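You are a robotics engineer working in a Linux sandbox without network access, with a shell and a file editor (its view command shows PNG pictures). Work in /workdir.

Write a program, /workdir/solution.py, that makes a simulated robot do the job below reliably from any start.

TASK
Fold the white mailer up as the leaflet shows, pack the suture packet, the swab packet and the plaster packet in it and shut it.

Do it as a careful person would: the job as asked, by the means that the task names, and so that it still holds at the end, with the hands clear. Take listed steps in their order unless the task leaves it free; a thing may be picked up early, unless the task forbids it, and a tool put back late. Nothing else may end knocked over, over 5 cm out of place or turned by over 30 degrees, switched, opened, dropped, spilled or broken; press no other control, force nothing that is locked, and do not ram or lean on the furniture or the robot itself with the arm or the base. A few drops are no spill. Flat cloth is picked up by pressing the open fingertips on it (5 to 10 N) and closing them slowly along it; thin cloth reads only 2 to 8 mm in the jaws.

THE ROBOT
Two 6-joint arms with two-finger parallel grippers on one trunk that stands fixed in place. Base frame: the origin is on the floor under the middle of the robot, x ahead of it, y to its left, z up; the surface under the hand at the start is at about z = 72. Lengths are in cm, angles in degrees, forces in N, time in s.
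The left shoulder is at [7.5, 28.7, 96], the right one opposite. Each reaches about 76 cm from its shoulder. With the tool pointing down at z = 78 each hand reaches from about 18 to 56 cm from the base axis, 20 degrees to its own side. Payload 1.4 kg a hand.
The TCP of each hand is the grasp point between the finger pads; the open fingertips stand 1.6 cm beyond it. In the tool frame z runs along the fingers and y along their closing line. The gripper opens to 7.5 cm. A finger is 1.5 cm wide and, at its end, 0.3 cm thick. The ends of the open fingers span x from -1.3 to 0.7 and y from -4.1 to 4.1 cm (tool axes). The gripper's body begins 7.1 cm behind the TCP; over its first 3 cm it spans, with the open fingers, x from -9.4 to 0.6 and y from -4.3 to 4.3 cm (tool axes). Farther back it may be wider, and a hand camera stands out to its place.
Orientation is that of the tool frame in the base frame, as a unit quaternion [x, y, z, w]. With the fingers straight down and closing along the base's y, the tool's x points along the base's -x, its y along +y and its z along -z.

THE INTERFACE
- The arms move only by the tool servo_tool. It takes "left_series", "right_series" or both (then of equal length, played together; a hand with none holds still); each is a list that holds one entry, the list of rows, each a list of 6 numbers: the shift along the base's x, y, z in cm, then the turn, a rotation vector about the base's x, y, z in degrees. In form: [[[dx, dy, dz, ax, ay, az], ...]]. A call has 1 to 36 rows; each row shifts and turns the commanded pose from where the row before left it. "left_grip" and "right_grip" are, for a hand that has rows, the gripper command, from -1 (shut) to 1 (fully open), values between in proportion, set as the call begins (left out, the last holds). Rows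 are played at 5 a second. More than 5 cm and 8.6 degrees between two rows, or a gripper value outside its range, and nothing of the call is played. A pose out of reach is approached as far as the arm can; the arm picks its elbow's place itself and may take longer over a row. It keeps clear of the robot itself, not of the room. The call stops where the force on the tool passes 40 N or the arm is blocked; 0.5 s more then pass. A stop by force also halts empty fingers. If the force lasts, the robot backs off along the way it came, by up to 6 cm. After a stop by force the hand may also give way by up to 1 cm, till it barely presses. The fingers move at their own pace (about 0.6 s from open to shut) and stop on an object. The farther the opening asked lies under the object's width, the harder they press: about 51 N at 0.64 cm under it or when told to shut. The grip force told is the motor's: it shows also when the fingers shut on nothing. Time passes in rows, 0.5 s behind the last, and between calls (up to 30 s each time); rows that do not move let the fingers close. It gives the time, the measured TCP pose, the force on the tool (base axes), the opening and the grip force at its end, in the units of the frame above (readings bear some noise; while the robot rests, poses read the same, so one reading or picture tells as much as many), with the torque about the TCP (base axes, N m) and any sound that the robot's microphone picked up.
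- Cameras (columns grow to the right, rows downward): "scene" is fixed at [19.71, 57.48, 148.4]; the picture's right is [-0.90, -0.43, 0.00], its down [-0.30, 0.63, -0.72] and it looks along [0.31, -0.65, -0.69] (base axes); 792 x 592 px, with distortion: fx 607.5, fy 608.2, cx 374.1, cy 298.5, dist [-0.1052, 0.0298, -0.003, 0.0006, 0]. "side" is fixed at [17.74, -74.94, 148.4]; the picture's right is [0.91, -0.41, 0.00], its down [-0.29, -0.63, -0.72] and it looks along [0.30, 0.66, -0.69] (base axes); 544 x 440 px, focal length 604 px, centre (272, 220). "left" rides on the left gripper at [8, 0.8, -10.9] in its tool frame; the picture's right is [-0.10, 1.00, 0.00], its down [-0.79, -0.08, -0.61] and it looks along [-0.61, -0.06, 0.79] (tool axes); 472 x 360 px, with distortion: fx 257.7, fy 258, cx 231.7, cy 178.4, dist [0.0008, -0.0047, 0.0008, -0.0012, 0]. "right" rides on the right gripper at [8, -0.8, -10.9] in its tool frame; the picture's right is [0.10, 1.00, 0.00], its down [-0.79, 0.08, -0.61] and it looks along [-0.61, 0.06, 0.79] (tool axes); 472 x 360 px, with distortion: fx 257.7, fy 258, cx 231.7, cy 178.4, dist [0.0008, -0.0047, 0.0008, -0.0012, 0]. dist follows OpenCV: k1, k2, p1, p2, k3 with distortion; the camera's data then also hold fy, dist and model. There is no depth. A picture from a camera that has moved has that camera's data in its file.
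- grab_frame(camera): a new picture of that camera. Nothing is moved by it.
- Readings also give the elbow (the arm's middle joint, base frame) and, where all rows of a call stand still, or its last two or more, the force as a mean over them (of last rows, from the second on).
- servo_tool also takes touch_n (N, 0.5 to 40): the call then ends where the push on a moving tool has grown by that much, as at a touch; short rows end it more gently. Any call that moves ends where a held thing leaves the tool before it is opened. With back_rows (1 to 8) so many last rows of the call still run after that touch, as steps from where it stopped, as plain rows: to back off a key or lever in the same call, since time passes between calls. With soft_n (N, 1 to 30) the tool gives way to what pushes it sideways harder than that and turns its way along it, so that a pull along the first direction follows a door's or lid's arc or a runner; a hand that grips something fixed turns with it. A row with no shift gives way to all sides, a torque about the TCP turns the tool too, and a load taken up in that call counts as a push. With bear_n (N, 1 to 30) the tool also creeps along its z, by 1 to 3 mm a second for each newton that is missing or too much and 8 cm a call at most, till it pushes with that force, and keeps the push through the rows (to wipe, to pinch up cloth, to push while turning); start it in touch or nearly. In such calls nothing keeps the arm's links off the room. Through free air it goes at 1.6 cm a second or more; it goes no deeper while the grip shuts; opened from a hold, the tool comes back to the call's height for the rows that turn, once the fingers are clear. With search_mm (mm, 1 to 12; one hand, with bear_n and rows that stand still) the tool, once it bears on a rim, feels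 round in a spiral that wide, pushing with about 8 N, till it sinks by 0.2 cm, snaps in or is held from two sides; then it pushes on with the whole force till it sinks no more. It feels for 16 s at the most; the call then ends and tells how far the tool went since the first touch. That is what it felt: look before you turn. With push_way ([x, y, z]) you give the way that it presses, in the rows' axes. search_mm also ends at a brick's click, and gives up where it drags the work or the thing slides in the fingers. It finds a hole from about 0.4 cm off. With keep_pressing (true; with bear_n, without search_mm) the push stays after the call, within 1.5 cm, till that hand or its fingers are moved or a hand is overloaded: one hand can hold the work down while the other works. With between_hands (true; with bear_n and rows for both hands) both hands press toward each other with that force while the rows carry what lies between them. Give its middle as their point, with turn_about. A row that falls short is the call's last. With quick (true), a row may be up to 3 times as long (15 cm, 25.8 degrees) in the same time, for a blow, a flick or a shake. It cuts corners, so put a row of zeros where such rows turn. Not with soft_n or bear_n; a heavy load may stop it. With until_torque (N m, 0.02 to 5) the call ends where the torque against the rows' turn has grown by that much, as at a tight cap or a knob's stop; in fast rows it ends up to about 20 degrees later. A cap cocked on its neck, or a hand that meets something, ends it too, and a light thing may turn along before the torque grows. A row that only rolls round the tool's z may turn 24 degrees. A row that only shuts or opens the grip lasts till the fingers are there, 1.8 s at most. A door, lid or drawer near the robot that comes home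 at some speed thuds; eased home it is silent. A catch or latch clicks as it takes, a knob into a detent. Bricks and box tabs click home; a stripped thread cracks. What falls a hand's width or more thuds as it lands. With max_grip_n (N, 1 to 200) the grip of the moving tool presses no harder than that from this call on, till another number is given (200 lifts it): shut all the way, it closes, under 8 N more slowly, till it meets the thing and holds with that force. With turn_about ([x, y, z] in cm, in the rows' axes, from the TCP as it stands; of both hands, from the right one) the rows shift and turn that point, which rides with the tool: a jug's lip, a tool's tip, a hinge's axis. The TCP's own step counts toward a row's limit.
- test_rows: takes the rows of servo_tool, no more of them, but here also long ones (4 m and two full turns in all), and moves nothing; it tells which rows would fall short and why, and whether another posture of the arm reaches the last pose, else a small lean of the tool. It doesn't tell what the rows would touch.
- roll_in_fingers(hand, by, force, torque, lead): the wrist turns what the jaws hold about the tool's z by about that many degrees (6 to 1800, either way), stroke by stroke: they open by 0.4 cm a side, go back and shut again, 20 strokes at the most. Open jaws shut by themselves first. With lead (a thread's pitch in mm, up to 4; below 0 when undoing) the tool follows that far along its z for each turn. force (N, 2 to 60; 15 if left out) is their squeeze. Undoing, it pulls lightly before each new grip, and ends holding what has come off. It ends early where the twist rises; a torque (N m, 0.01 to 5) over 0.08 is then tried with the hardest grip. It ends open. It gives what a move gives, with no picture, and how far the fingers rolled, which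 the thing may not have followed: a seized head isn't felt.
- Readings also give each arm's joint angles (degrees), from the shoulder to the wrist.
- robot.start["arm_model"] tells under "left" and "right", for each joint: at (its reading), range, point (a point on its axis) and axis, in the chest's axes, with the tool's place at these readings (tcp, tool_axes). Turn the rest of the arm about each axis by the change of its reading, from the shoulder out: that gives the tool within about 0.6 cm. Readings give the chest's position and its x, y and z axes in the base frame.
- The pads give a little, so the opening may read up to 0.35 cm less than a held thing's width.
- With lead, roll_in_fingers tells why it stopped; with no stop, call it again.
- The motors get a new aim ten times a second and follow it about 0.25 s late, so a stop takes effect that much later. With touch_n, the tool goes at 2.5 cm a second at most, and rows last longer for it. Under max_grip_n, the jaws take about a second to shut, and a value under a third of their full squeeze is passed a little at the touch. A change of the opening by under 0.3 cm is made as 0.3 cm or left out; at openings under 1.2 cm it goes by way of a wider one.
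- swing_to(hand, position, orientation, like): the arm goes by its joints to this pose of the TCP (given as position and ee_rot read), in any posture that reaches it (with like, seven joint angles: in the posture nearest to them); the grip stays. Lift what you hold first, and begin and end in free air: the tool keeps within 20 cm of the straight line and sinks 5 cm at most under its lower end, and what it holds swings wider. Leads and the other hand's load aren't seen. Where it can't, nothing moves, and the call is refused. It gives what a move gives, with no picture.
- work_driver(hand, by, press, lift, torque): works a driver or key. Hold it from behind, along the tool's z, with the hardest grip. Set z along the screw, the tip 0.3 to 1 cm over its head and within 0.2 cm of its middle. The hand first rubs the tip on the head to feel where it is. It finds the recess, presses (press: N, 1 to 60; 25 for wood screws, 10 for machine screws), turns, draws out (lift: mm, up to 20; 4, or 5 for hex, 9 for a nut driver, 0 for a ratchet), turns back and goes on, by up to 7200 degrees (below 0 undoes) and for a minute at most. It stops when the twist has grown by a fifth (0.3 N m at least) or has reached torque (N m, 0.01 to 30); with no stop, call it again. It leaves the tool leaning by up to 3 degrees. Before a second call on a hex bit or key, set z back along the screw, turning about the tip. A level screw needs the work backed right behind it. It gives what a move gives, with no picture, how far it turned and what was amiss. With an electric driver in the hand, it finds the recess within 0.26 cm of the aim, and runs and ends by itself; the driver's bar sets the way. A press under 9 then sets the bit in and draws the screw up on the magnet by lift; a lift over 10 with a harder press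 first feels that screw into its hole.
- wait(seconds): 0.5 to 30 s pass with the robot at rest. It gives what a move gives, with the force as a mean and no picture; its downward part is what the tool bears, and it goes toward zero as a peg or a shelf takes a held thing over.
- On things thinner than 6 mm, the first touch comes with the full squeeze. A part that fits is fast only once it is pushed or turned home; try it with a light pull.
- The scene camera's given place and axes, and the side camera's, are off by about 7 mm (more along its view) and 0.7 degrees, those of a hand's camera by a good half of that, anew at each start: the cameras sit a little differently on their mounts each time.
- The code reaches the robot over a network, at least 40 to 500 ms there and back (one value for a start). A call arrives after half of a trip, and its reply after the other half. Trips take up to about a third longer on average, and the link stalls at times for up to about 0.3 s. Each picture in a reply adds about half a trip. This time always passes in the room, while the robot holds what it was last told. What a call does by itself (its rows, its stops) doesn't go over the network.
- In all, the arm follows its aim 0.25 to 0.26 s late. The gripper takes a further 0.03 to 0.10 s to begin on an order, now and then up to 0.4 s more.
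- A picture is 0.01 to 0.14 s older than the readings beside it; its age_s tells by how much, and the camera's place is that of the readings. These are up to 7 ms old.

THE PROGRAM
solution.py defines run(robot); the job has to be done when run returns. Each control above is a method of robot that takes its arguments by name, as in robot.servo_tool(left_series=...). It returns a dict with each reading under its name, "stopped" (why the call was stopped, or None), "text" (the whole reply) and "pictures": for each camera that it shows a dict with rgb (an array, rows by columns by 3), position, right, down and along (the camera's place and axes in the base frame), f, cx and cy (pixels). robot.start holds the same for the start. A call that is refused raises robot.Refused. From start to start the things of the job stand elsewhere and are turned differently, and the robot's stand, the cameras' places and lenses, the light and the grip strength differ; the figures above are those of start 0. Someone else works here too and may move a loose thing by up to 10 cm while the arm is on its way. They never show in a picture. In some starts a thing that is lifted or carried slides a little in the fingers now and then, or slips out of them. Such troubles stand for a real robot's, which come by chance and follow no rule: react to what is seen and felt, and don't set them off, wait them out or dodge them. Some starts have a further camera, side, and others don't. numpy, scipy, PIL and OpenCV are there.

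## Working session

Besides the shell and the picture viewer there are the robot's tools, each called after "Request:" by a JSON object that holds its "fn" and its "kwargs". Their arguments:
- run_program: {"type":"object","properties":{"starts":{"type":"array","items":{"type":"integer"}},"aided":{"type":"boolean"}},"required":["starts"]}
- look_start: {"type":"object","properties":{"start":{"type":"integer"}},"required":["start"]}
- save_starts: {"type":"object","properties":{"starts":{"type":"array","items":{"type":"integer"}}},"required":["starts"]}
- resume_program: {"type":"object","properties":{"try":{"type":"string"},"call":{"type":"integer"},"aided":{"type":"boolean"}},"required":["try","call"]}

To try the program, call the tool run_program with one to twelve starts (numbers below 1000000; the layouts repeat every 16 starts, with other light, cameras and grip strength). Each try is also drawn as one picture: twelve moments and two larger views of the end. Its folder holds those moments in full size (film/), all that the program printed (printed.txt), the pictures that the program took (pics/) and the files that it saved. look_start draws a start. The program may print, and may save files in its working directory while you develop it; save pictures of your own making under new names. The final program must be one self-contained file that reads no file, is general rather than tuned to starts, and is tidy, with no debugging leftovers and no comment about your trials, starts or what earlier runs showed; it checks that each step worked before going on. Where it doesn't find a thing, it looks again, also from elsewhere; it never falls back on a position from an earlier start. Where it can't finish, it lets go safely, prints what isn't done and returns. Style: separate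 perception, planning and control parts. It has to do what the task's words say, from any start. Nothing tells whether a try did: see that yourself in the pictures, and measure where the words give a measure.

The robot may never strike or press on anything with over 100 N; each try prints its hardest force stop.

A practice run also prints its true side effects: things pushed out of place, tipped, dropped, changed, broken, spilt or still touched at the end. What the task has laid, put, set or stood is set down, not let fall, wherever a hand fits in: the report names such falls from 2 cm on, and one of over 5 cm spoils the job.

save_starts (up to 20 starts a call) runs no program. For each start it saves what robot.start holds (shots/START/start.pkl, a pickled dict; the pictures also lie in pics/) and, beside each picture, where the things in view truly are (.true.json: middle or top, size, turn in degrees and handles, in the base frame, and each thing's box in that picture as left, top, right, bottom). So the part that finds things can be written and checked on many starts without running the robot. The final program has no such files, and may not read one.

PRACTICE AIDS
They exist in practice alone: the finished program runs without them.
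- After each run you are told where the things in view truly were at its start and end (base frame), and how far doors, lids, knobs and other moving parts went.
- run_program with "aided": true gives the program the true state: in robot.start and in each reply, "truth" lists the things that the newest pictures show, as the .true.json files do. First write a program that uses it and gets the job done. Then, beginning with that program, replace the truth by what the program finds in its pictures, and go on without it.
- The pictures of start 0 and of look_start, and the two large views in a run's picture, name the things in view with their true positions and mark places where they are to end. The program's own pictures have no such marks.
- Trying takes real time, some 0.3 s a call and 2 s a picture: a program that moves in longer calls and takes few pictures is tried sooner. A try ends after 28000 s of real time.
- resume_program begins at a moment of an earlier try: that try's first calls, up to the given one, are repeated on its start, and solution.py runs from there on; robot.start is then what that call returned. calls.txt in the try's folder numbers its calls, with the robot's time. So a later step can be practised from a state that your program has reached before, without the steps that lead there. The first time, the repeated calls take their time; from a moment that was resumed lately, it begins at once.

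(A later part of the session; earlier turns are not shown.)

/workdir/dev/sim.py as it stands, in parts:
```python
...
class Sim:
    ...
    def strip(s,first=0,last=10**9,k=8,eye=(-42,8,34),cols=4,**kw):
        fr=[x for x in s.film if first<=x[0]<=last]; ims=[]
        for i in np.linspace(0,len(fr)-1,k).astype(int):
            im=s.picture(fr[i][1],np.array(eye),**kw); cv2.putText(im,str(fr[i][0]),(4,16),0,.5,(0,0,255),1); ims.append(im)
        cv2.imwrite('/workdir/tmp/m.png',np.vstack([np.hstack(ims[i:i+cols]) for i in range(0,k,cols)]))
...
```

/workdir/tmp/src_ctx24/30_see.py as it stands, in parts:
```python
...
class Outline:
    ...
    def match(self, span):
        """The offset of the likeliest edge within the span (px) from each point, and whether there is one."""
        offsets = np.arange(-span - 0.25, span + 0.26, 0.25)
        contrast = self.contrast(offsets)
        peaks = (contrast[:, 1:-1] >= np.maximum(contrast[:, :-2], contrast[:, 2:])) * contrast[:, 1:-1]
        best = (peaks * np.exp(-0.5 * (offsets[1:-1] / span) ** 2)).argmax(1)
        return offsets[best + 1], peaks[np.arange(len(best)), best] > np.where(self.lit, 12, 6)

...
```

Request:
{"fn": "run_program", "kwargs": {"starts": [176,183,181], "aided": true}}

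```text
start 176: the program ran to its end; ended at 1283 s after 524 calls; force stops 0; side effects: none; picture: runs/074_start176/film.png
truly, at the start (base frame, cm): white mailer middle [43.9, -9.8, 72.1], turned -96.0 degrees; suture packet middle [37.3, 21.8, 72.8], turned -168.0 degrees; white mailer inside top [44.3, -9.9, 72.3], turned -96.0 degrees; swab packet middle [52.5, 19.5, 72.8], turned -168.0 degrees; plaster packet middle [55.4, -38.9, 72.8], turned -78.0 degrees; white mailer left front ear middle [36.9, 2.4, 72.1], turned to -0.0 degrees (shut 90.0, open 0.0); white mailer left inner wall middle [46.1, 9.5, 72.1], turned to 0.0 degrees (shut 90.0, open 0.0); white mailer left wall top middle [45.7, 6.1, 72.1], turned to 0.0 degrees (shut 90.0, open 0.0); white mailer right front ear middle [34.3, -20.2, 72.1], turned to -0.0 degrees (shut 90.0, open 0.0); white mailer front wall middle [35.5, -8.9, 72.1], turned to 0.0 degrees (shut 90.0, open 0.0); white mailer left outer wall middle [45.4, 2.6, 72.1], turned to -0.0 degrees (shut 90.0, open 0.0); white mailer right outer wall middle [42.5, -22.3, 72.1], turned to -0.0 degrees (shut 90.0, open 0.0); white mailer right wall top middle [42.1, -25.7, 72.1], turned to 0.0 degrees (shut 90.0, open 0.0); white mailer right inner wall middle [41.8, -29.1, 72.1], turned to 0.0 degrees (shut 90.0, open 0.0); white mailer left back ear middle [53.6, 0.5, 72.1], turned to 0.0 degrees (shut 90.0, open 0.0); white mailer right back ear middle [51.0, -22.1, 72.1], turned to 0.0 degrees (shut 90.0, open 0.0)
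truly, at the end (base frame, cm): white mailer middle [41.3, 1.6, 72.1], turned -90.0 degrees; suture packet middle [43.4, 1.9, 73.1], turned 90.0 degrees; white mailer inside top [41.7, 1.6, 72.3], turned -90.0 degrees; swab packet middle [42.8, 2.1, 74.7], turned 89.0 degrees; plaster packet middle [42.8, 1.2, 76.3], turned 89.0 degrees; suture hank middle [38.8, 41.1, 75.7], turned -90.0 degrees; suture hank middle [38.8, 44.1, 75.7], turned -90.0 degrees; suture hank middle [38.8, 47.1, 75.7], turned -90.0 degrees; suture hank middle [38.8, 50.1, 75.7], turned -90.0 degrees; hank block middle [38.8, 48.5, 73.4], turned -90.0 degrees; white mailer left wall top middle [41.4, 10.6, 78.5], turned to 81.2 degrees (shut 90.0, open 0.0); white mailer left front ear middle [38.3, 10.6, 75.2], turned to 89.5 degrees (shut 90.0, open 0.0); white mailer left outer wall middle [41.4, 11.0, 75.3], turned to 89.6 degrees (shut 90.0, open 0.0); white mailer right wall top middle [41.2, -7.4, 78.4], turned to 93.0 degrees (shut 90.0, open 0.0); white mailer left inner wall middle [41.4, 10.3, 75.5], turned to 98.1 degrees (shut 90.0, open 0.0); white mailer left lid wing middle [41.5, 9.7, 75.9], turned to 92.2 degrees (shut 90.0, open 0.0)
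truly, parts that move: white mailer left front ear turns from 90 (shut) to 0 (open) degrees: -0 at the start, -0 to 157.2 on the way, 89.5 at the end; white mailer left inner wall turns from 90 (shut) to 0 (open) degrees: 0 at the start, 0 to 108.7 on the way, 98.1 at the end; white mailer left wall top turns from 90 (shut) to 0 (open) degrees: 0 at the start, -5.4 to 98.2 on the way, 81.2 at the end; white mailer right front ear turns from 90 (shut) to 0 (open) degrees: -0 at the start, -0 to 164 on the way, 89.5 at the end; white mailer front wall turns from 90 (shut) to 0 (open) degrees: 0 at the start, 0 to 130.1 on the way, 89.2 at the end; white mailer left outer wall turns from 90 (shut) to 0 (open) degrees: -0 at the start, -1.7 to 90.4 on the way, 89.6 at the end; white mailer right outer wall turns from 90 (shut) to 0 (open) degrees: -0 at the start, -3.8 to 90.4 on the way, 89.6 at the end; white mailer right wall top turns from 90 (shut) to 0 (open) degrees: 0 at the start, -5.4 to 98.1 on the way, 93 at the end
packing the swab packet: the swab packet is not in the fingers
DONE

start 183: the program ran to its end; ended at 1212 s after 504 calls; force stops 1, the hardest at 40 N; side effects: none; picture: runs/074_start183/film.png
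truly, at the start (base frame, cm): white mailer middle [38.3, -6.4, 72.1], turned -110.0 degrees; suture packet middle [30.8, 24.3, 72.8], turned 155.0 degrees; white mailer inside top [38.7, -6.6, 72.3], turned -110.0 degrees; swab packet middle [50.4, 27.7, 72.8], turned 53.0 degrees; plaster packet middle [54.0, -43.2, 72.8], turned -11.0 degrees; white mailer left front ear middle [34.2, 7.1, 72.1], turned to -0.0 degrees (shut 90.0, open 0.0); white mailer left outer wall middle [42.5, 5.3, 72.1], turned to -0.0 degrees (shut 90.0, open 0.0); white mailer left wall top middle [43.7, 8.6, 72.1], turned to 0.0 degrees (shut 90.0, open 0.0); white mailer left inner wall middle [44.8, 11.9, 72.1], turned to 0.0 degrees (shut 90.0, open 0.0); white mailer front wall middle [30.3, -3.6, 72.1], turned to 0.0 degrees (shut 90.0, open 0.0); white mailer right front ear middle [26.6, -14.3, 72.1], turned to -0.0 degrees (shut 90.0, open 0.0); white mailer right outer wall middle [34.1, -18.2, 72.1], turned to -0.0 degrees (shut 90.0, open 0.0); white mailer right wall top middle [33.0, -21.5, 72.1], turned to 0.0 degrees (shut 90.0, open 0.0); white mailer left back ear middle [50.0, 1.5, 72.1], turned to 0.0 degrees (shut 90.0, open 0.0); white mailer right inner wall middle [31.8, -24.7, 72.1], turned to 0.0 degrees (shut 90.0, open 0.0); white mailer right back ear middle [42.4, -20.0, 72.1], turned to 0.0 degrees (shut 90.0, open 0.0)
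truly, at the end (base frame, cm): white mailer middle [41.9, 2.1, 72.1], turned -93.0 degrees; suture packet middle [43.7, 2.2, 73.1], turned 87.0 degrees; swab packet middle [43.3, 1.8, 74.7], turned -96.0 degrees; plaster packet middle [42.9, 1.0, 76.3], turned 87.0 degrees; suture hank middle [28.8, 41.1, 75.7], turned -90.0 degrees; suture hank middle [28.8, 44.1, 75.7], turned -90.0 degrees; suture hank middle [28.8, 47.1, 75.7], turned -90.0 degrees; suture hank middle [28.8, 50.1, 75.7], turned -90.0 degrees; hank block middle [28.8, 48.5, 73.4], turned -90.0 degrees; suture hank middle [28.8, 53.1, 75.7], turned -90.0 degrees; white mailer left wall top middle [42.4, 11.1, 78.5], turned to 80.7 degrees (shut 90.0, open 0.0); domed lid middle [43.3, 50.0, 75.5], turned -90.0 degrees; suture hank middle [28.8, 56.1, 75.7], turned -90.0 degrees; white mailer left outer wall middle [42.4, 11.4, 75.3], turned to 89.6 degrees (shut 90.0, open 0.0); white mailer left inner wall middle [42.3, 10.7, 75.5], turned to 98.6 degrees (shut 90.0, open 0.0); white mailer left lid wing middle [42.4, 10.2, 75.9], turned to 92.0 degrees (shut 90.0, open 0.0)
truly, parts that move: white mailer left front ear turns from 90 (shut) to 0 (open) degrees: -0 at the start, -1.9 to 159.9 on the way, 89.5 at the end; white mailer left outer wall turns from 90 (shut) to 0 (open) degrees: -0 at the start, -1.7 to 90.4 on the way, 89.6 at the end; white mailer left wall top turns from 90 (shut) to 0 (open) degrees: 0 at the start, -5.4 to 99.5 on the way, 80.7 at the end; white mailer left inner wall turns from 90 (shut) to 0 (open) degrees: 0 at the start, 0 to 109.9 on the way, 98.6 at the end; white mailer front wall turns from 90 (shut) to 0 (open) degrees: 0 at the start, 0 to 134.7 on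 the way, 89.2 at the end; white mailer right front ear turns from 90 (shut) to 0 (open) degrees: -0 at the start, -1.9 to 166.7 on the way, 89.5 at the end; white mailer right outer wall turns from 90 (shut) to 0 (open) degrees: -0 at the start, -2.7 to 90.4 on the way, 89.6 at the end; white mailer right wall top turns from 90 (shut) to 0 (open) degrees: 0 at the start, -5.2 to 98 on the way, 93 at the end
DONE

start 181: the program ran to its end; ended at 1146 s after 477 calls; force stops 1, the hardest at 40 N; side effects: none; picture: runs/074_start181/film.png
truly, at the start (base frame, cm): white mailer middle [40.7, 7.5, 72.1], turned -67.0 degrees; suture packet middle [37.7, 42.0, 72.8], turned -28.0 degrees; white mailer inside top [41.1, 7.7, 72.3], turned -67.0 degrees; swab packet middle [54.5, 36.7, 72.8], turned -62.0 degrees; plaster packet middle [52.9, -21.1, 72.8], turned -138.0 degrees; white mailer left inner wall middle [33.1, 25.3, 72.1], turned to 0.0 degrees (shut 90.0, open 0.0); white mailer front wall middle [32.8, 4.1, 72.1], turned to 0.0 degrees (shut 90.0, open 0.0); white mailer right front ear middle [37.4, -6.3, 72.1], turned to -0.0 degrees (shut 90.0, open 0.0); white mailer left wall top middle [34.4, 22.2, 72.1], turned to 0.0 degrees (shut 90.0, open 0.0); white mailer left back ear middle [43.9, 21.3, 72.1], turned to 0.0 degrees (shut 90.0, open 0.0); white mailer left outer wall middle [35.8, 19.0, 72.1], turned to -0.0 degrees (shut 90.0, open 0.0); white mailer left lid wing middle [52.1, 23.8, 72.1], turned to 0.0 degrees (shut 90.0, open 0.0); suture hank middle [28.8, 51.1, 75.7], turned -90.0 degrees; white mailer left front ear middle [28.5, 14.6, 72.1], turned to -0.0 degrees (shut 90.0, open 0.0); white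 mailer right outer wall middle [45.6, -4.0, 72.1], turned to -0.0 degrees (shut 90.0, open 0.0); white mailer right wall top middle [47.0, -7.2, 72.1], turned to 0.0 degrees (shut 90.0, open 0.0)
truly, at the end (base frame, cm): white mailer middle [40.5, 0.3, 72.1], turned -93.0 degrees; suture packet middle [42.6, -0.1, 73.1], turned -93.0 degrees; white mailer inside top [40.9, 0.2, 72.3], turned -93.0 degrees; swab packet middle [42.2, -0.2, 74.7], turned -93.0 degrees; plaster packet middle [42.0, -0.4, 76.3], turned -93.0 degrees; suture hank middle [28.8, 51.1, 75.7], turned -90.0 degrees; suture hank middle [28.8, 54.1, 75.7], turned -90.0 degrees; suture hank middle [28.8, 57.1, 75.7], turned -90.0 degrees; white mailer left wall top middle [40.9, 9.3, 78.5], turned to 80.5 degrees (shut 90.0, open 0.0); white mailer right wall top middle [40.0, -8.8, 78.5], turned to 88.6 degrees (shut 90.0, open 0.0); white mailer left front ear middle [37.9, 9.4, 75.2], turned to 89.5 degrees (shut 90.0, open 0.0); white mailer right front ear middle [37.0, -8.6, 75.2], turned to 89.5 degrees (shut 90.0, open 0.0); white mailer left outer wall middle [40.9, 9.6, 75.3], turned to 89.6 degrees (shut 90.0, open 0.0); suture hank middle [28.8, 60.1, 75.7], turned -90.0 degrees; white mailer right outer wall middle [40.0, -9.1, 75.3], turned to 89.6 degrees (shut 90.0, open 0.0); white mailer left inner wall middle [40.9, 8.9, 75.5], turned to 98.7 degrees (shut 90.0, open 0.0)
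truly, parts that move: white mailer left inner wall turns from 90 (shut) to 0 (open) degrees: 0 at the start, 0 to 109.3 on the way, 98.7 at the end; white mailer front wall turns from 90 (shut) to 0 (open) degrees: 0 at the start, 0 to 137.8 on the way, 89.2 at the end; white mailer right front ear turns from 90 (shut) to 0 (open) degrees: -0 at the start, -6 to 161.6 on the way, 89.5 at the end; white mailer left wall top turns from 90 (shut) to 0 (open) degrees: 0 at the start, -5.2 to 98.2 on the way, 80.5 at the end; white mailer left back ear turns from 90 (shut) to 0 (open) degrees: 0 at the start, -4.3 to 142.9 on the way, 89.5 at the end; white mailer left outer wall turns from 90 (shut) to 0 (open) degrees: -0 at the start, -1.5 to 90.4 on the way, 89.6 at the end; white mailer left lid wing turns from 90 (shut) to 0 (open) degrees: 0 at the start, -8.9 to 172 on the way, 93 at the end; white mailer left front ear turns from 90 (shut) to 0 (open) degrees: -0 at the start, -6 to 159.8 on the way, 89.5 at the end
laying the mailer straight: stopped in row 13 (left hand): the force on the tool passed its limit at 40 N (the readings are from after the stop); the commanded pose is now the measured one
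DONE
```

```bash
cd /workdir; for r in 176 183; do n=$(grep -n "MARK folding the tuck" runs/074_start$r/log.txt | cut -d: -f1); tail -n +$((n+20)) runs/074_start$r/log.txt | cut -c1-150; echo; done
```

```text
491 t1215 follow<let_go_of_side_wall box 42.5 1.2 -3 |  | r [0.5 9.7 7.1] F[ 0  1 -3] op4.2
492 t1217 follow<let_go_of_side_wall box 42.5 1.2 -3 |  | r [ 1.  16.7 11.9] F[1 1 2] op4.2
493 t1221 swing<stand_by box 42.5 1.2 -3 |  | r [-0.2 24.3 21.2] F[ 0 -1  2] op7.5
494 t0 look<survey box 42.5 1.2 -3 | 
495 t0 look<survey box 42.5 1.2 -3 | 
495 SEEN 2v 0.8s 0.87/724 d -0.21 -0.05 0.8  
496 t1227 swing<pin_side_wall box 42.5 1.2 -3 |  | r [ 1.3 15.4 11. ] F[-1  0 -1] op1.2
497 t1229 follow<approach box 42.5 1.2 -3 |  | r [0.9 9.9 7.1] F[ 3 -2 -2] op1.2
498 t1232 follow<pin_side_wall box 42.5 1.2 -3 | Rtop=94 | r [0.8 8.5 6.8] F[  3  -5 -20] op1.3 g15
499 t1234 swing<lower_lid box 42.5 1.3 -3 |  | l [ 1.5  9.9 21. ] F[ 5 -1  0] op5.8
500 t1236 follow<approach box 42.5 1.3 -3 |  | l [-1.2 -1.7 20.5] F[ 4 -3  1] op5.8
501 t1240 follow<lower_lid box 42.5 1.3 -3 | lid=24 tuck=102 | l [-2.3 -1.4 13.8] F[ 1  0 -4] op5.8
502 t1242 follow<lower_lid box 42.5 1.3 -3 | lid=33 tuck=108 | l [-3.  -1.4 12.3] F[ 1  0 -5] op5.4
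503 t1243 follow<lower_lid box 42.5 1.3 -3 | lid=37 tuck=116 | l [-3.2 -1.4 11.4] F[-2  1 -4] op5.0
504 t1244 follow<lower_lid box 42.5 1.3 -3 | tuck=122 | l [-3.1 -1.5 10.6] F[-2  1 -4] op4.6 g1
505 t1247 follow<lower_lid box 42.5 1.3 -2 | lid=40 tuck=131 | l [-2.8 -1.5  9.6] F[-2  1 -2] op4.4 g2
506 t1248 follow<lower_lid box 42.5 1.3 -2 | lid=46 | l [-3.2 -1.6  8.7] F[-2  1 -4] op4.4 g3
507 t1250 follow<lower_lid box 42.5 1.3 -2 | lid=64 | l [-3.5 -1.6  7.5] F[ 1 -1 -3] op4.4 g3 stopped:stopped in row 2 (left hand): the held thing lef
508 t1251 follow<lower_lid box 42.5 1.3 -2 |  | r [0.6 8.7 6.7] F[  4  -5 -18] op1.3 g15
509 t1253 follow<lower_lid box 42.5 1.3 -2 |  | l [-3.7 -1.6  7.3] F[ 0 -1 -8] op4.5 g4
510 t1254 follow<lower_lid box 42.5 1.3 -2 |  | l [-3.7 -1.7  7.3] F[ 1 -2 -8] op4.5 g4
511 t1255 follow<lower_lid box 42.5 1.3 -2 | lid=69 tuck=114 | l [ 0.4 -1.5  8.1] F[-5  2 -2] op5.4 g3
512 t1258 follow<lower_lid box 42.5 1.3 -2 | lid=80 tuck=98 | l [ 0.4 -1.2  7.2] F[ 1 -1 -4] op7.0 g1
513 t1259 follow<let_go_of_side_wall box 42.5 1.3 -2 |  | r [0.8 8.7 6.4] F[ 1 -3 -2] op1.3 g15
514 t1260 follow<let_go_of_side_wall box 42.1 1.6 -1 | lid=85 tuck=95 | r [0.5 8.8 6.5] F[-2  1 -1] op2.7
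515 t1261 follow<let_go_of_side_wall box 42.0 1.6 -1 |  | r [0.6 9.1 6.8] F[ 0  1 -2] op4.2
516 t1264 follow<let_go_of_side_wall box 42.0 1.6 -1 |  | r [ 1.  16.1 11.6] F[1 1 2] op4.2
517 t1268 swing<stand_by box 42.0 1.6 -1 |  | r [-0.3 23.6 20.9] F[0 1 2] op7.5
518 t1270 follow<press_lid_home box 42.0 1.6 -1 | lid=91 tuck=88 | l [ 0.2 -1.4  6.2] F[  0  -3 -15] op7.0
519 t1273 follow<press_lid_home box 42.0 1.6 -1 |  | l [-0.  -1.8 16.5] F[-1  0  2] op7.0
520 t1276 swing<stand_by box 42.0 1.6 -1 |  | l [ 0.5 22.7 20.8] F[-1  1  2] op7.5
521 t0 look<survey box 42.0 1.6 -1 | 
522 t0 look<survey box 42.0 1.6 -1 | 
522 SEEN 2v 0.7s 0.86/500 d -0.17 0.04 0.0  
522 MARK end
523 t1282 swing<<module> box 42.0 1.6 -1 |  | l [-12.6  31.1  24. ] F[-3  0 -1] op7.5 | r [-11.8  34.9  23.9] F[-2  0 -2] op7.5
524 t0 look<<module> box 42.0 1.6 -1 | 

473 t1149 follow<let_go_of_side_wall box 41.9 2.2 -2 |  | r [ 0.2 10.   7. ] F[ 0  1 -2] op4.2 stops so far:1, the hardest at 40 N
474 t1152 follow<let_go_of_side_wall box 41.9 2.2 -2 |  | r [ 0.6 17.2 11.8] F[-1  1  2] op4.2 stops so far:1, the hardest at 40 N
475 t1155 swing<stand_by box 41.9 2.2 -2 |  | r [-0.9 24.5 21.1] F[0 0 2] op7.5 stops so far:1, the hardest at 40 N
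476 t0 look<survey box 41.9 2.2 -2 | 
477 t0 look<survey box 41.9 2.2 -2 | 
477 SEEN 2v 0.8s 0.84/724 d 0.07 -0.15 -0.7  
478 t1161 swing<pin_side_wall box 41.9 2.2 -2 |  | r [ 1.  15.5 11. ] F[-1 -1 -1] op1.2 stops so far:1, the hardest at 40 N
479 t1163 follow<approach box 41.9 2.2 -2 |  | r [ 0.9 10.   7.1] F[ 2 -2 -2] op1.2 stops so far:1, the hardest at 40 N
480 t1166 follow<pin_side_wall box 41.9 2.2 -2 | Rtop=94 Rin=86 | r [0.8 8.6 6.7] F[  6  -6 -18] op1.3 g16 stops so far:1, the hardest at 40 N
481 t1168 swing<lower_lid box 41.9 2.2 -2 |  | l [ 1.5  9.6 20.9] F[ 5 -1  1] op5.8 stops so far:1, the hardest at 40 N
482 t1170 follow<approach box 41.9 2.2 -2 |  | l [-1.3 -1.5 20.1] F[ 4 -3  2] op5.8 stops so far:1, the hardest at 40 N
483 t1174 follow<lower_lid box 42.0 2.2 -2 | lid=25 tuck=101 | l [-2.6 -1.4 13.5] F[ 1  0 -4] op5.8 stops so far:1, the hardest at 40 N
484 t1175 follow<lower_lid box 42.0 2.2 -2 | lid=30 tuck=108 | l [-2.7 -1.3 12.5] F[ 1  0 -4] op5.4 stops so far:1, the hardest at 40 N
485 t1176 follow<lower_lid box 42.0 2.2 -2 | lid=35 tuck=113 | l [-3.  -1.4 11.5] F[-4  1 -2] op5.0 stops so far:1, the hardest at 40 N
486 t1178 follow<lower_lid box 42.0 2.2 -2 | lid=38 tuck=120 | l [-2.9 -1.4 10.8] F[-2  0 -5] op4.7 g1 stops so far:1, the hardest at 40 N
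487 t1180 follow<lower_lid box 42.0 2.2 -2 | lid=44 tuck=127 | l [-2.9 -1.5  9.5] F[-2  0 -5] op4.3 g2 stops so far:1, the hardest at 40 N
488 t1181 follow<lower_lid box 42.0 2.2 -2 | lid=51 | l [-3.3 -1.5  8.7] F[-2  0 -5] op4.3 g3 stops so far:1, the hardest at 40 N
489 t1182 follow<lower_lid box 42.0 2.2 -2 | lid=71 tuck=123 | l [-4.2 -1.4  7. ] F[ 1  0 -8] op4.3 g5 stops so far:1, the hardest at 40 N
490 t1183 follow<lower_lid box 42.0 2.2 -2 |  | l [-4.2 -1.4  7.1] F[ 2 -1 -8] op4.3 g5 stops so far:1, the hardest at 40 N
491 t1185 follow<lower_lid box 42.0 2.2 -2 | tuck=103 | l [ 0.2 -1.5  8. ] F[-5  3 -2] op5.5 g4 stops so far:1, the hardest at 40 N
492 t1187 follow<lower_lid box 42.0 2.2 -2 | lid=81 tuck=97 | l [ 0.2 -1.2  7.2] F[ 2  0 -3] op7.0 stops so far:1, the hardest at 40 N
493 t1188 follow<let_go_of_side_wall box 42.0 2.3 -2 |  | r [1.  8.8 6.6] F[ 1 -3 -4] op1.3 g16 stops so far:1, the hardest at 40 N
494 t1190 follow<let_go_of_side_wall box 41.5 2.6 -2 | lid=85 tuck=95 | r [1.2 9.1 6.7] F[-1  1 -2] op2.7 stops so far:1, the hardest at 40 N
495 t1191 follow<let_go_of_side_wall box 41.5 2.6 -2 |  | r [1.2 9.2 7.1] F[ 0  1 -3] op4.2 stops so far:1, the hardest at 40 N
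496 t1193 follow<let_go_of_side_wall box 41.5 2.6 -2 |  | r [ 1.4 16.3 11.7] F[-1  1  2] op4.2 stops so far:1, the hardest at 40 N
497 t1197 swing<stand_by box 41.5 2.6 -2 |  | r [ 0.4 23.5 21.1] F[ 0 -1  2] op7.5 stops so far:1, the hardest at 40 N
498 t1199 follow<press_lid_home box 41.5 2.6 -2 | lid=91 tuck=88 | l [ 0.1 -1.5  6.2] F[  1  -3 -15] op7.0 stops so far:1, the hardest at 40 N
499 t1202 follow<press_lid_home box 41.5 2.6 -2 |  | l [ 0.4 -1.9 16.7] F[ 0 -1  2] op7.0 stops so far:1, the hardest at 40 N
500 t1205 swing<stand_by box 41.5 2.6 -2 |  | l [ 0.7 22.6 20.9] F[-1  1  1] op7.5 stops so far:1, the hardest at 40 N
501 t0 look<survey box 41.5 2.6 -2 | 
502 t0 look<survey box 41.5 2.6 -2 | 
502 SEEN 2v 0.7s 0.82/448 d 0.12 0.08 -0.1  
502 MARK end
503 t1211 swing<<module> box 41.5 2.6 -2 |  | l [-12.6  29.9  24.1] F[-3  0 -1] op7.5 | r [-10.5  35.9  24.1] F[-3  1 -1] op7.5 stops so far:1, the ha
504 t0 look<<module> box 41.5 2.6 -2 | 
```

```bash
cd /workdir; cat > tmp/l1.py <<'EOF'
import re,glob,sys
for run in sorted(sum([glob.glob(f'/workdir/runs/{a}_*') for a in sys.argv[1:]],[])):
    st={}; out=[]; pin=''; w=''
    for l in open(run+'/log.txt'):
        if not re.match(r'\d+ t\d+',l): continue
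        st.update({k:int(v) for k,v in re.findall(r'(\w+)=(-?\d+)',l)})
        b=re.search(r'box (\S+) (\S+) (\S+)( T\d+)?',l)
        m=re.search(r'\| ([lr]) \[ *(\S+) +(\S+) +([-\d.]+) *\] F\[ *(\S+) +(\S+) +(-?\d+)\] op([\d.]+)',l)
        if 'follow<pin_side_wall' in l and not out: pin=f"pin v{m[3]} z{m[4]} F{m[5]},{m[6]},{m[7]} y{b[3]}{b[4] or ''}"; w=f"w{st.get('Lwing')}/{st.get('Rwing')}"
        if 'follow<lower_lid' in l: out.append(f"{st.get('lid')}/{st.get('tuck')}y{b[3]}{(b[4] or '').strip()}")
    print(run[-3:],w,pin,*out[:8],len(out))
EOF
python3 tmp/l1.py 069 071 072 074
```

```text
140 w94/94 pin v8.5 z6.7 F3,-3,-19 y0 29/103y0 32/110y0 32/116y0 37/121y0 44/126y0 59/123y0 74/119y0 74/119y0 10
141 w93/93 pin v8.8 z6.6 F3,-4,-18 y-3 25/103y-3 30/110y-3 35/115y-3 38/122y-3 44/129y-3 49/129y-3 69/125y-3 69/125y-3 10
142 w93/93 pin v8.8 z6.6 F4,-5,-20 y-2 24/105y-2 32/111y-2 36/118y-2 36/125y-2 44/129y-2 50/129y-2 66/129y-2 66/129y-2 10
143   0
144 w93/93 pin v8.6 z6.8 F3,-3,-18 y-2 23/104y-2 33/110y-2 33/118y-2 33/126y-2 39/132y-2 54/130y-2 66/130y-2 66/127y-2 10
145 w92/92 pin v8.5 z6.7 F2,-2,-18 y-5 24/103y-5 32/111y-5 32/117y-5 35/125y-5 42/128y-5 55/126y-5 72/121y-5 72/121y-5 10
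146 w92/92 pin v8.7 z6.6 F3,-5,-18 y-2 22/106y-2 31/113y-2 31/120y-2 33/127y-2 39/132y-2 51/132y-2 67/127y-2 67/127y-2 10
147 w93/93 pin v8.7 z6.7 F2,-2,-17 y0 27/104y0 34/111y0 34/120y0 34/131y0 39/131y0 51/131y0 66/128y0 66/128y0 10
148   0
149 w93/93 pin v8.6 z6.6 F2,-4,-19 y-2 26/103y-2 34/108y-2 34/114y-2 39/124y-2 46/130y-2 60/130y-2 68/126y-2 68/126y-2 10
150 w93/93 pin v8.6 z6.7 F5,-4,-20 y-2 27/105y-2 31/113y-2 37/116y-2 39/122y-2 46/128y-2 62/125y-2 71/125y-2 71/122y-2 10
151 w93/92 pin v8.6 z6.7 F3,-2,-18 y-1 29/103y-1 33/110y-1 39/112y-2 35/126y-2 41/131y-2 52/131y-2 69/125y-2 69/125y-2 10
152 w93/93 pin v8.3 z6.7 F3,-4,-18 y-0 28/102y-0 33/110y-0 38/115y-0 38/125y-0 44/128y-0 50/128y-0 65/128y-0 62/128y-0 13
153 w92/92 pin v8.6 z6.6 F4,-4,-19 y-3 23/103y-3 34/110y-3 34/118y-3 34/127y-3 40/130y-3 52/130y-3 69/125y-3 69/125y-3 10
154 w93/93 pin v8.6 z6.6 F3,-3,-17 y-3 25/100y-3 33/106y-3 37/113y-3 37/121y-3 45/125y-3 52/125y-3 68/125y-3 68/125y-3 10
155 w93/93 pin v8.6 z6.8 F5,-5,-23 y-1 22/102y-1 30/111y-1 34/116y-1 31/130y0 38/130y0 38/132y0 38/132y0 62/126y0 12
156 w92/92 pin v8.5 z6.7 F1,-2,-17 y-3 24/101y-3 30/107y-3 34/113y-3 38/120y-3 45/125y-3 60/121y-3 75/117y-3 75/117y-3 10
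157 w92/92 pin v8.7 z6.8 F2,-5,-18 y1 23/104y1 32/111y1 32/118y1 32/127y1 40/130y1 56/128y1 69/125y1 69/125y1 10
158 w93/93 pin v8.7 z6.6 F2,-4,-16 y-3 22/104y-3 31/110y-3 31/118y-3 31/127y-3 39/132y-3 56/129y-3 67/127y-3 67/127y-3 10
159 w92/93 pin v8.7 z6.6 F3,-4,-17 y-2 24/104y-2 32/110y-2 36/115y-2 38/122y-2 45/126y-2 54/126y-2 72/121y-2 72/121y-2 10
160 w92/93 pin v8.6 z6.7 F3,-5,-20 y-1 24/103y-1 31/109y-1 36/115y-1 36/123y-1 43/128y-1 49/128y-1 67/128y-1 67/128y-1 10
161 w92/92 pin v8.6 z6.8 F3,-5,-18 y-3 26/103y-3 33/110y-3 33/118y-3 36/125y-3 42/129y-3 54/129y-3 70/124y-3 70/124y-3 10
162 w93/92 pin v8.5 z6.6 F2,-3,-18 y-3 22/104y-3 30/111y-3 34/117y-3 34/124y-3 42/129y-3 52/129y-3 70/124y-3 70/124y-3 10
163 w93/93 pin v8.7 z6.6 F4,-3,-18 y-1 24/104y-1 32/112y-1 32/120y-1 32/132y-1 39/132y-1 55/132y-1 65/129y-1 65/129y-1 10
164 w93/92 pin v8.7 z6.7 F3,-6,-20 y-4 24/104y-4 33/110y-4 33/117y-4 36/124y-4 42/130y-4 48/130y-4 67/127y-4 67/127y-4 10
165 w93/93 pin v8.6 z6.5 F3,-3,-18 y-1 24/106y-1 33/111y-1 33/119y-1 36/127y-1 43/130y-1 60/128y-1 69/128y-1 69/128y-1 10
166 w93/92 pin v8.6 z6.7 F1,-4,-17 y-2 23/107y-2 31/112y-2 37/115y-2 39/122y-2 46/127y-2 56/127y-2 72/123y-2 72/123y-2 10
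167 w93/93 pin v8.6 z6.7 F3,-5,-18 y-1 27/101y-1 32/108y-1 39/112y-1 42/118y-1 49/122y-1 55/122y-1 67/122y-1 72/122y-1 10
168 w93/93 pin v8.6 z6.9 F5,-5,-20 y-1 25/102y-1 32/109y-1 37/116y-1 37/122y-1 44/130y-1 50/130y-1 64/130y-1 64/130y-1 10
169 w93/93 pin v8.8 z6.6 F3,-5,-19 y-0 22/102y-0 31/108y-0 37/114y-0 40/121y-0 47/126y-0 53/126y-0 66/126y-0 66/126y-0 10
170 w93/93 pin v8.6 z6.7 F4,-3,-19 y-2 26/101y-2 34/107y-2 34/116y-2 34/126y-2 40/130y-2 51/130y-2 67/128y-2 67/128y-2 10
171 w93/92 pin v8.6 z6.7 F2,-3,-16 y-5 25/102y-5 31/109y-5 37/115y-5 37/122y-5 44/127y-5 50/127y-5 68/127y-5 68/127y-5 10
172 w93/93 pin v8.5 z6.7 F1,-2,-17 y0 23/105y0 31/111y0 31/118y0 31/130y0 38/130y0 61/127y0 68/127y0 68/127y0 10
173 w93/93 pin v8.7 z6.6 F3,-3,-18 y-2 26/100y-2 33/106y-2 37/113y-2 37/122y-2 44/127y-2 51/127y-2 67/127y-2 67/127y-2 10
174 w93/93 pin v8.8 z6.7 F2,-3,-17 y-2 25/104y-2 32/111y-2 32/117y-2 36/125y-2 44/128y-2 58/126y-2 70/124y-2 70/124y-2 10
175 w93/93 pin v8.8 z6.6 F3,-4,-18 y-0 27/103y-0 32/110y-0 39/113y-0 39/128y-0 43/128y-0 56/128y-0 69/125y-0 69/125y-0 10
176 w92/93 pin v8.5 z6.8 F3,-5,-20 y-3 24/102y-3 33/108y-3 37/116y-3 37/122y-3 40/131y-2 46/131y-2 64/131y-2 64/131y-2 12
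181 w93/92 pin v8.9 z6.6 F3,-3,-18 y-3 24/104y-3 33/110y-3 38/115y-3 41/120y-3 48/126y-3 54/126y-3 64/132y-3 64/132y-3 10
183 w92/92 pin v8.6 z6.7 F6,-6,-18 y-2 25/101y-2 30/108y-2 35/113y-2 38/120y-2 44/127y-2 51/127y-2 71/123y-2 71/123y-2 10
```

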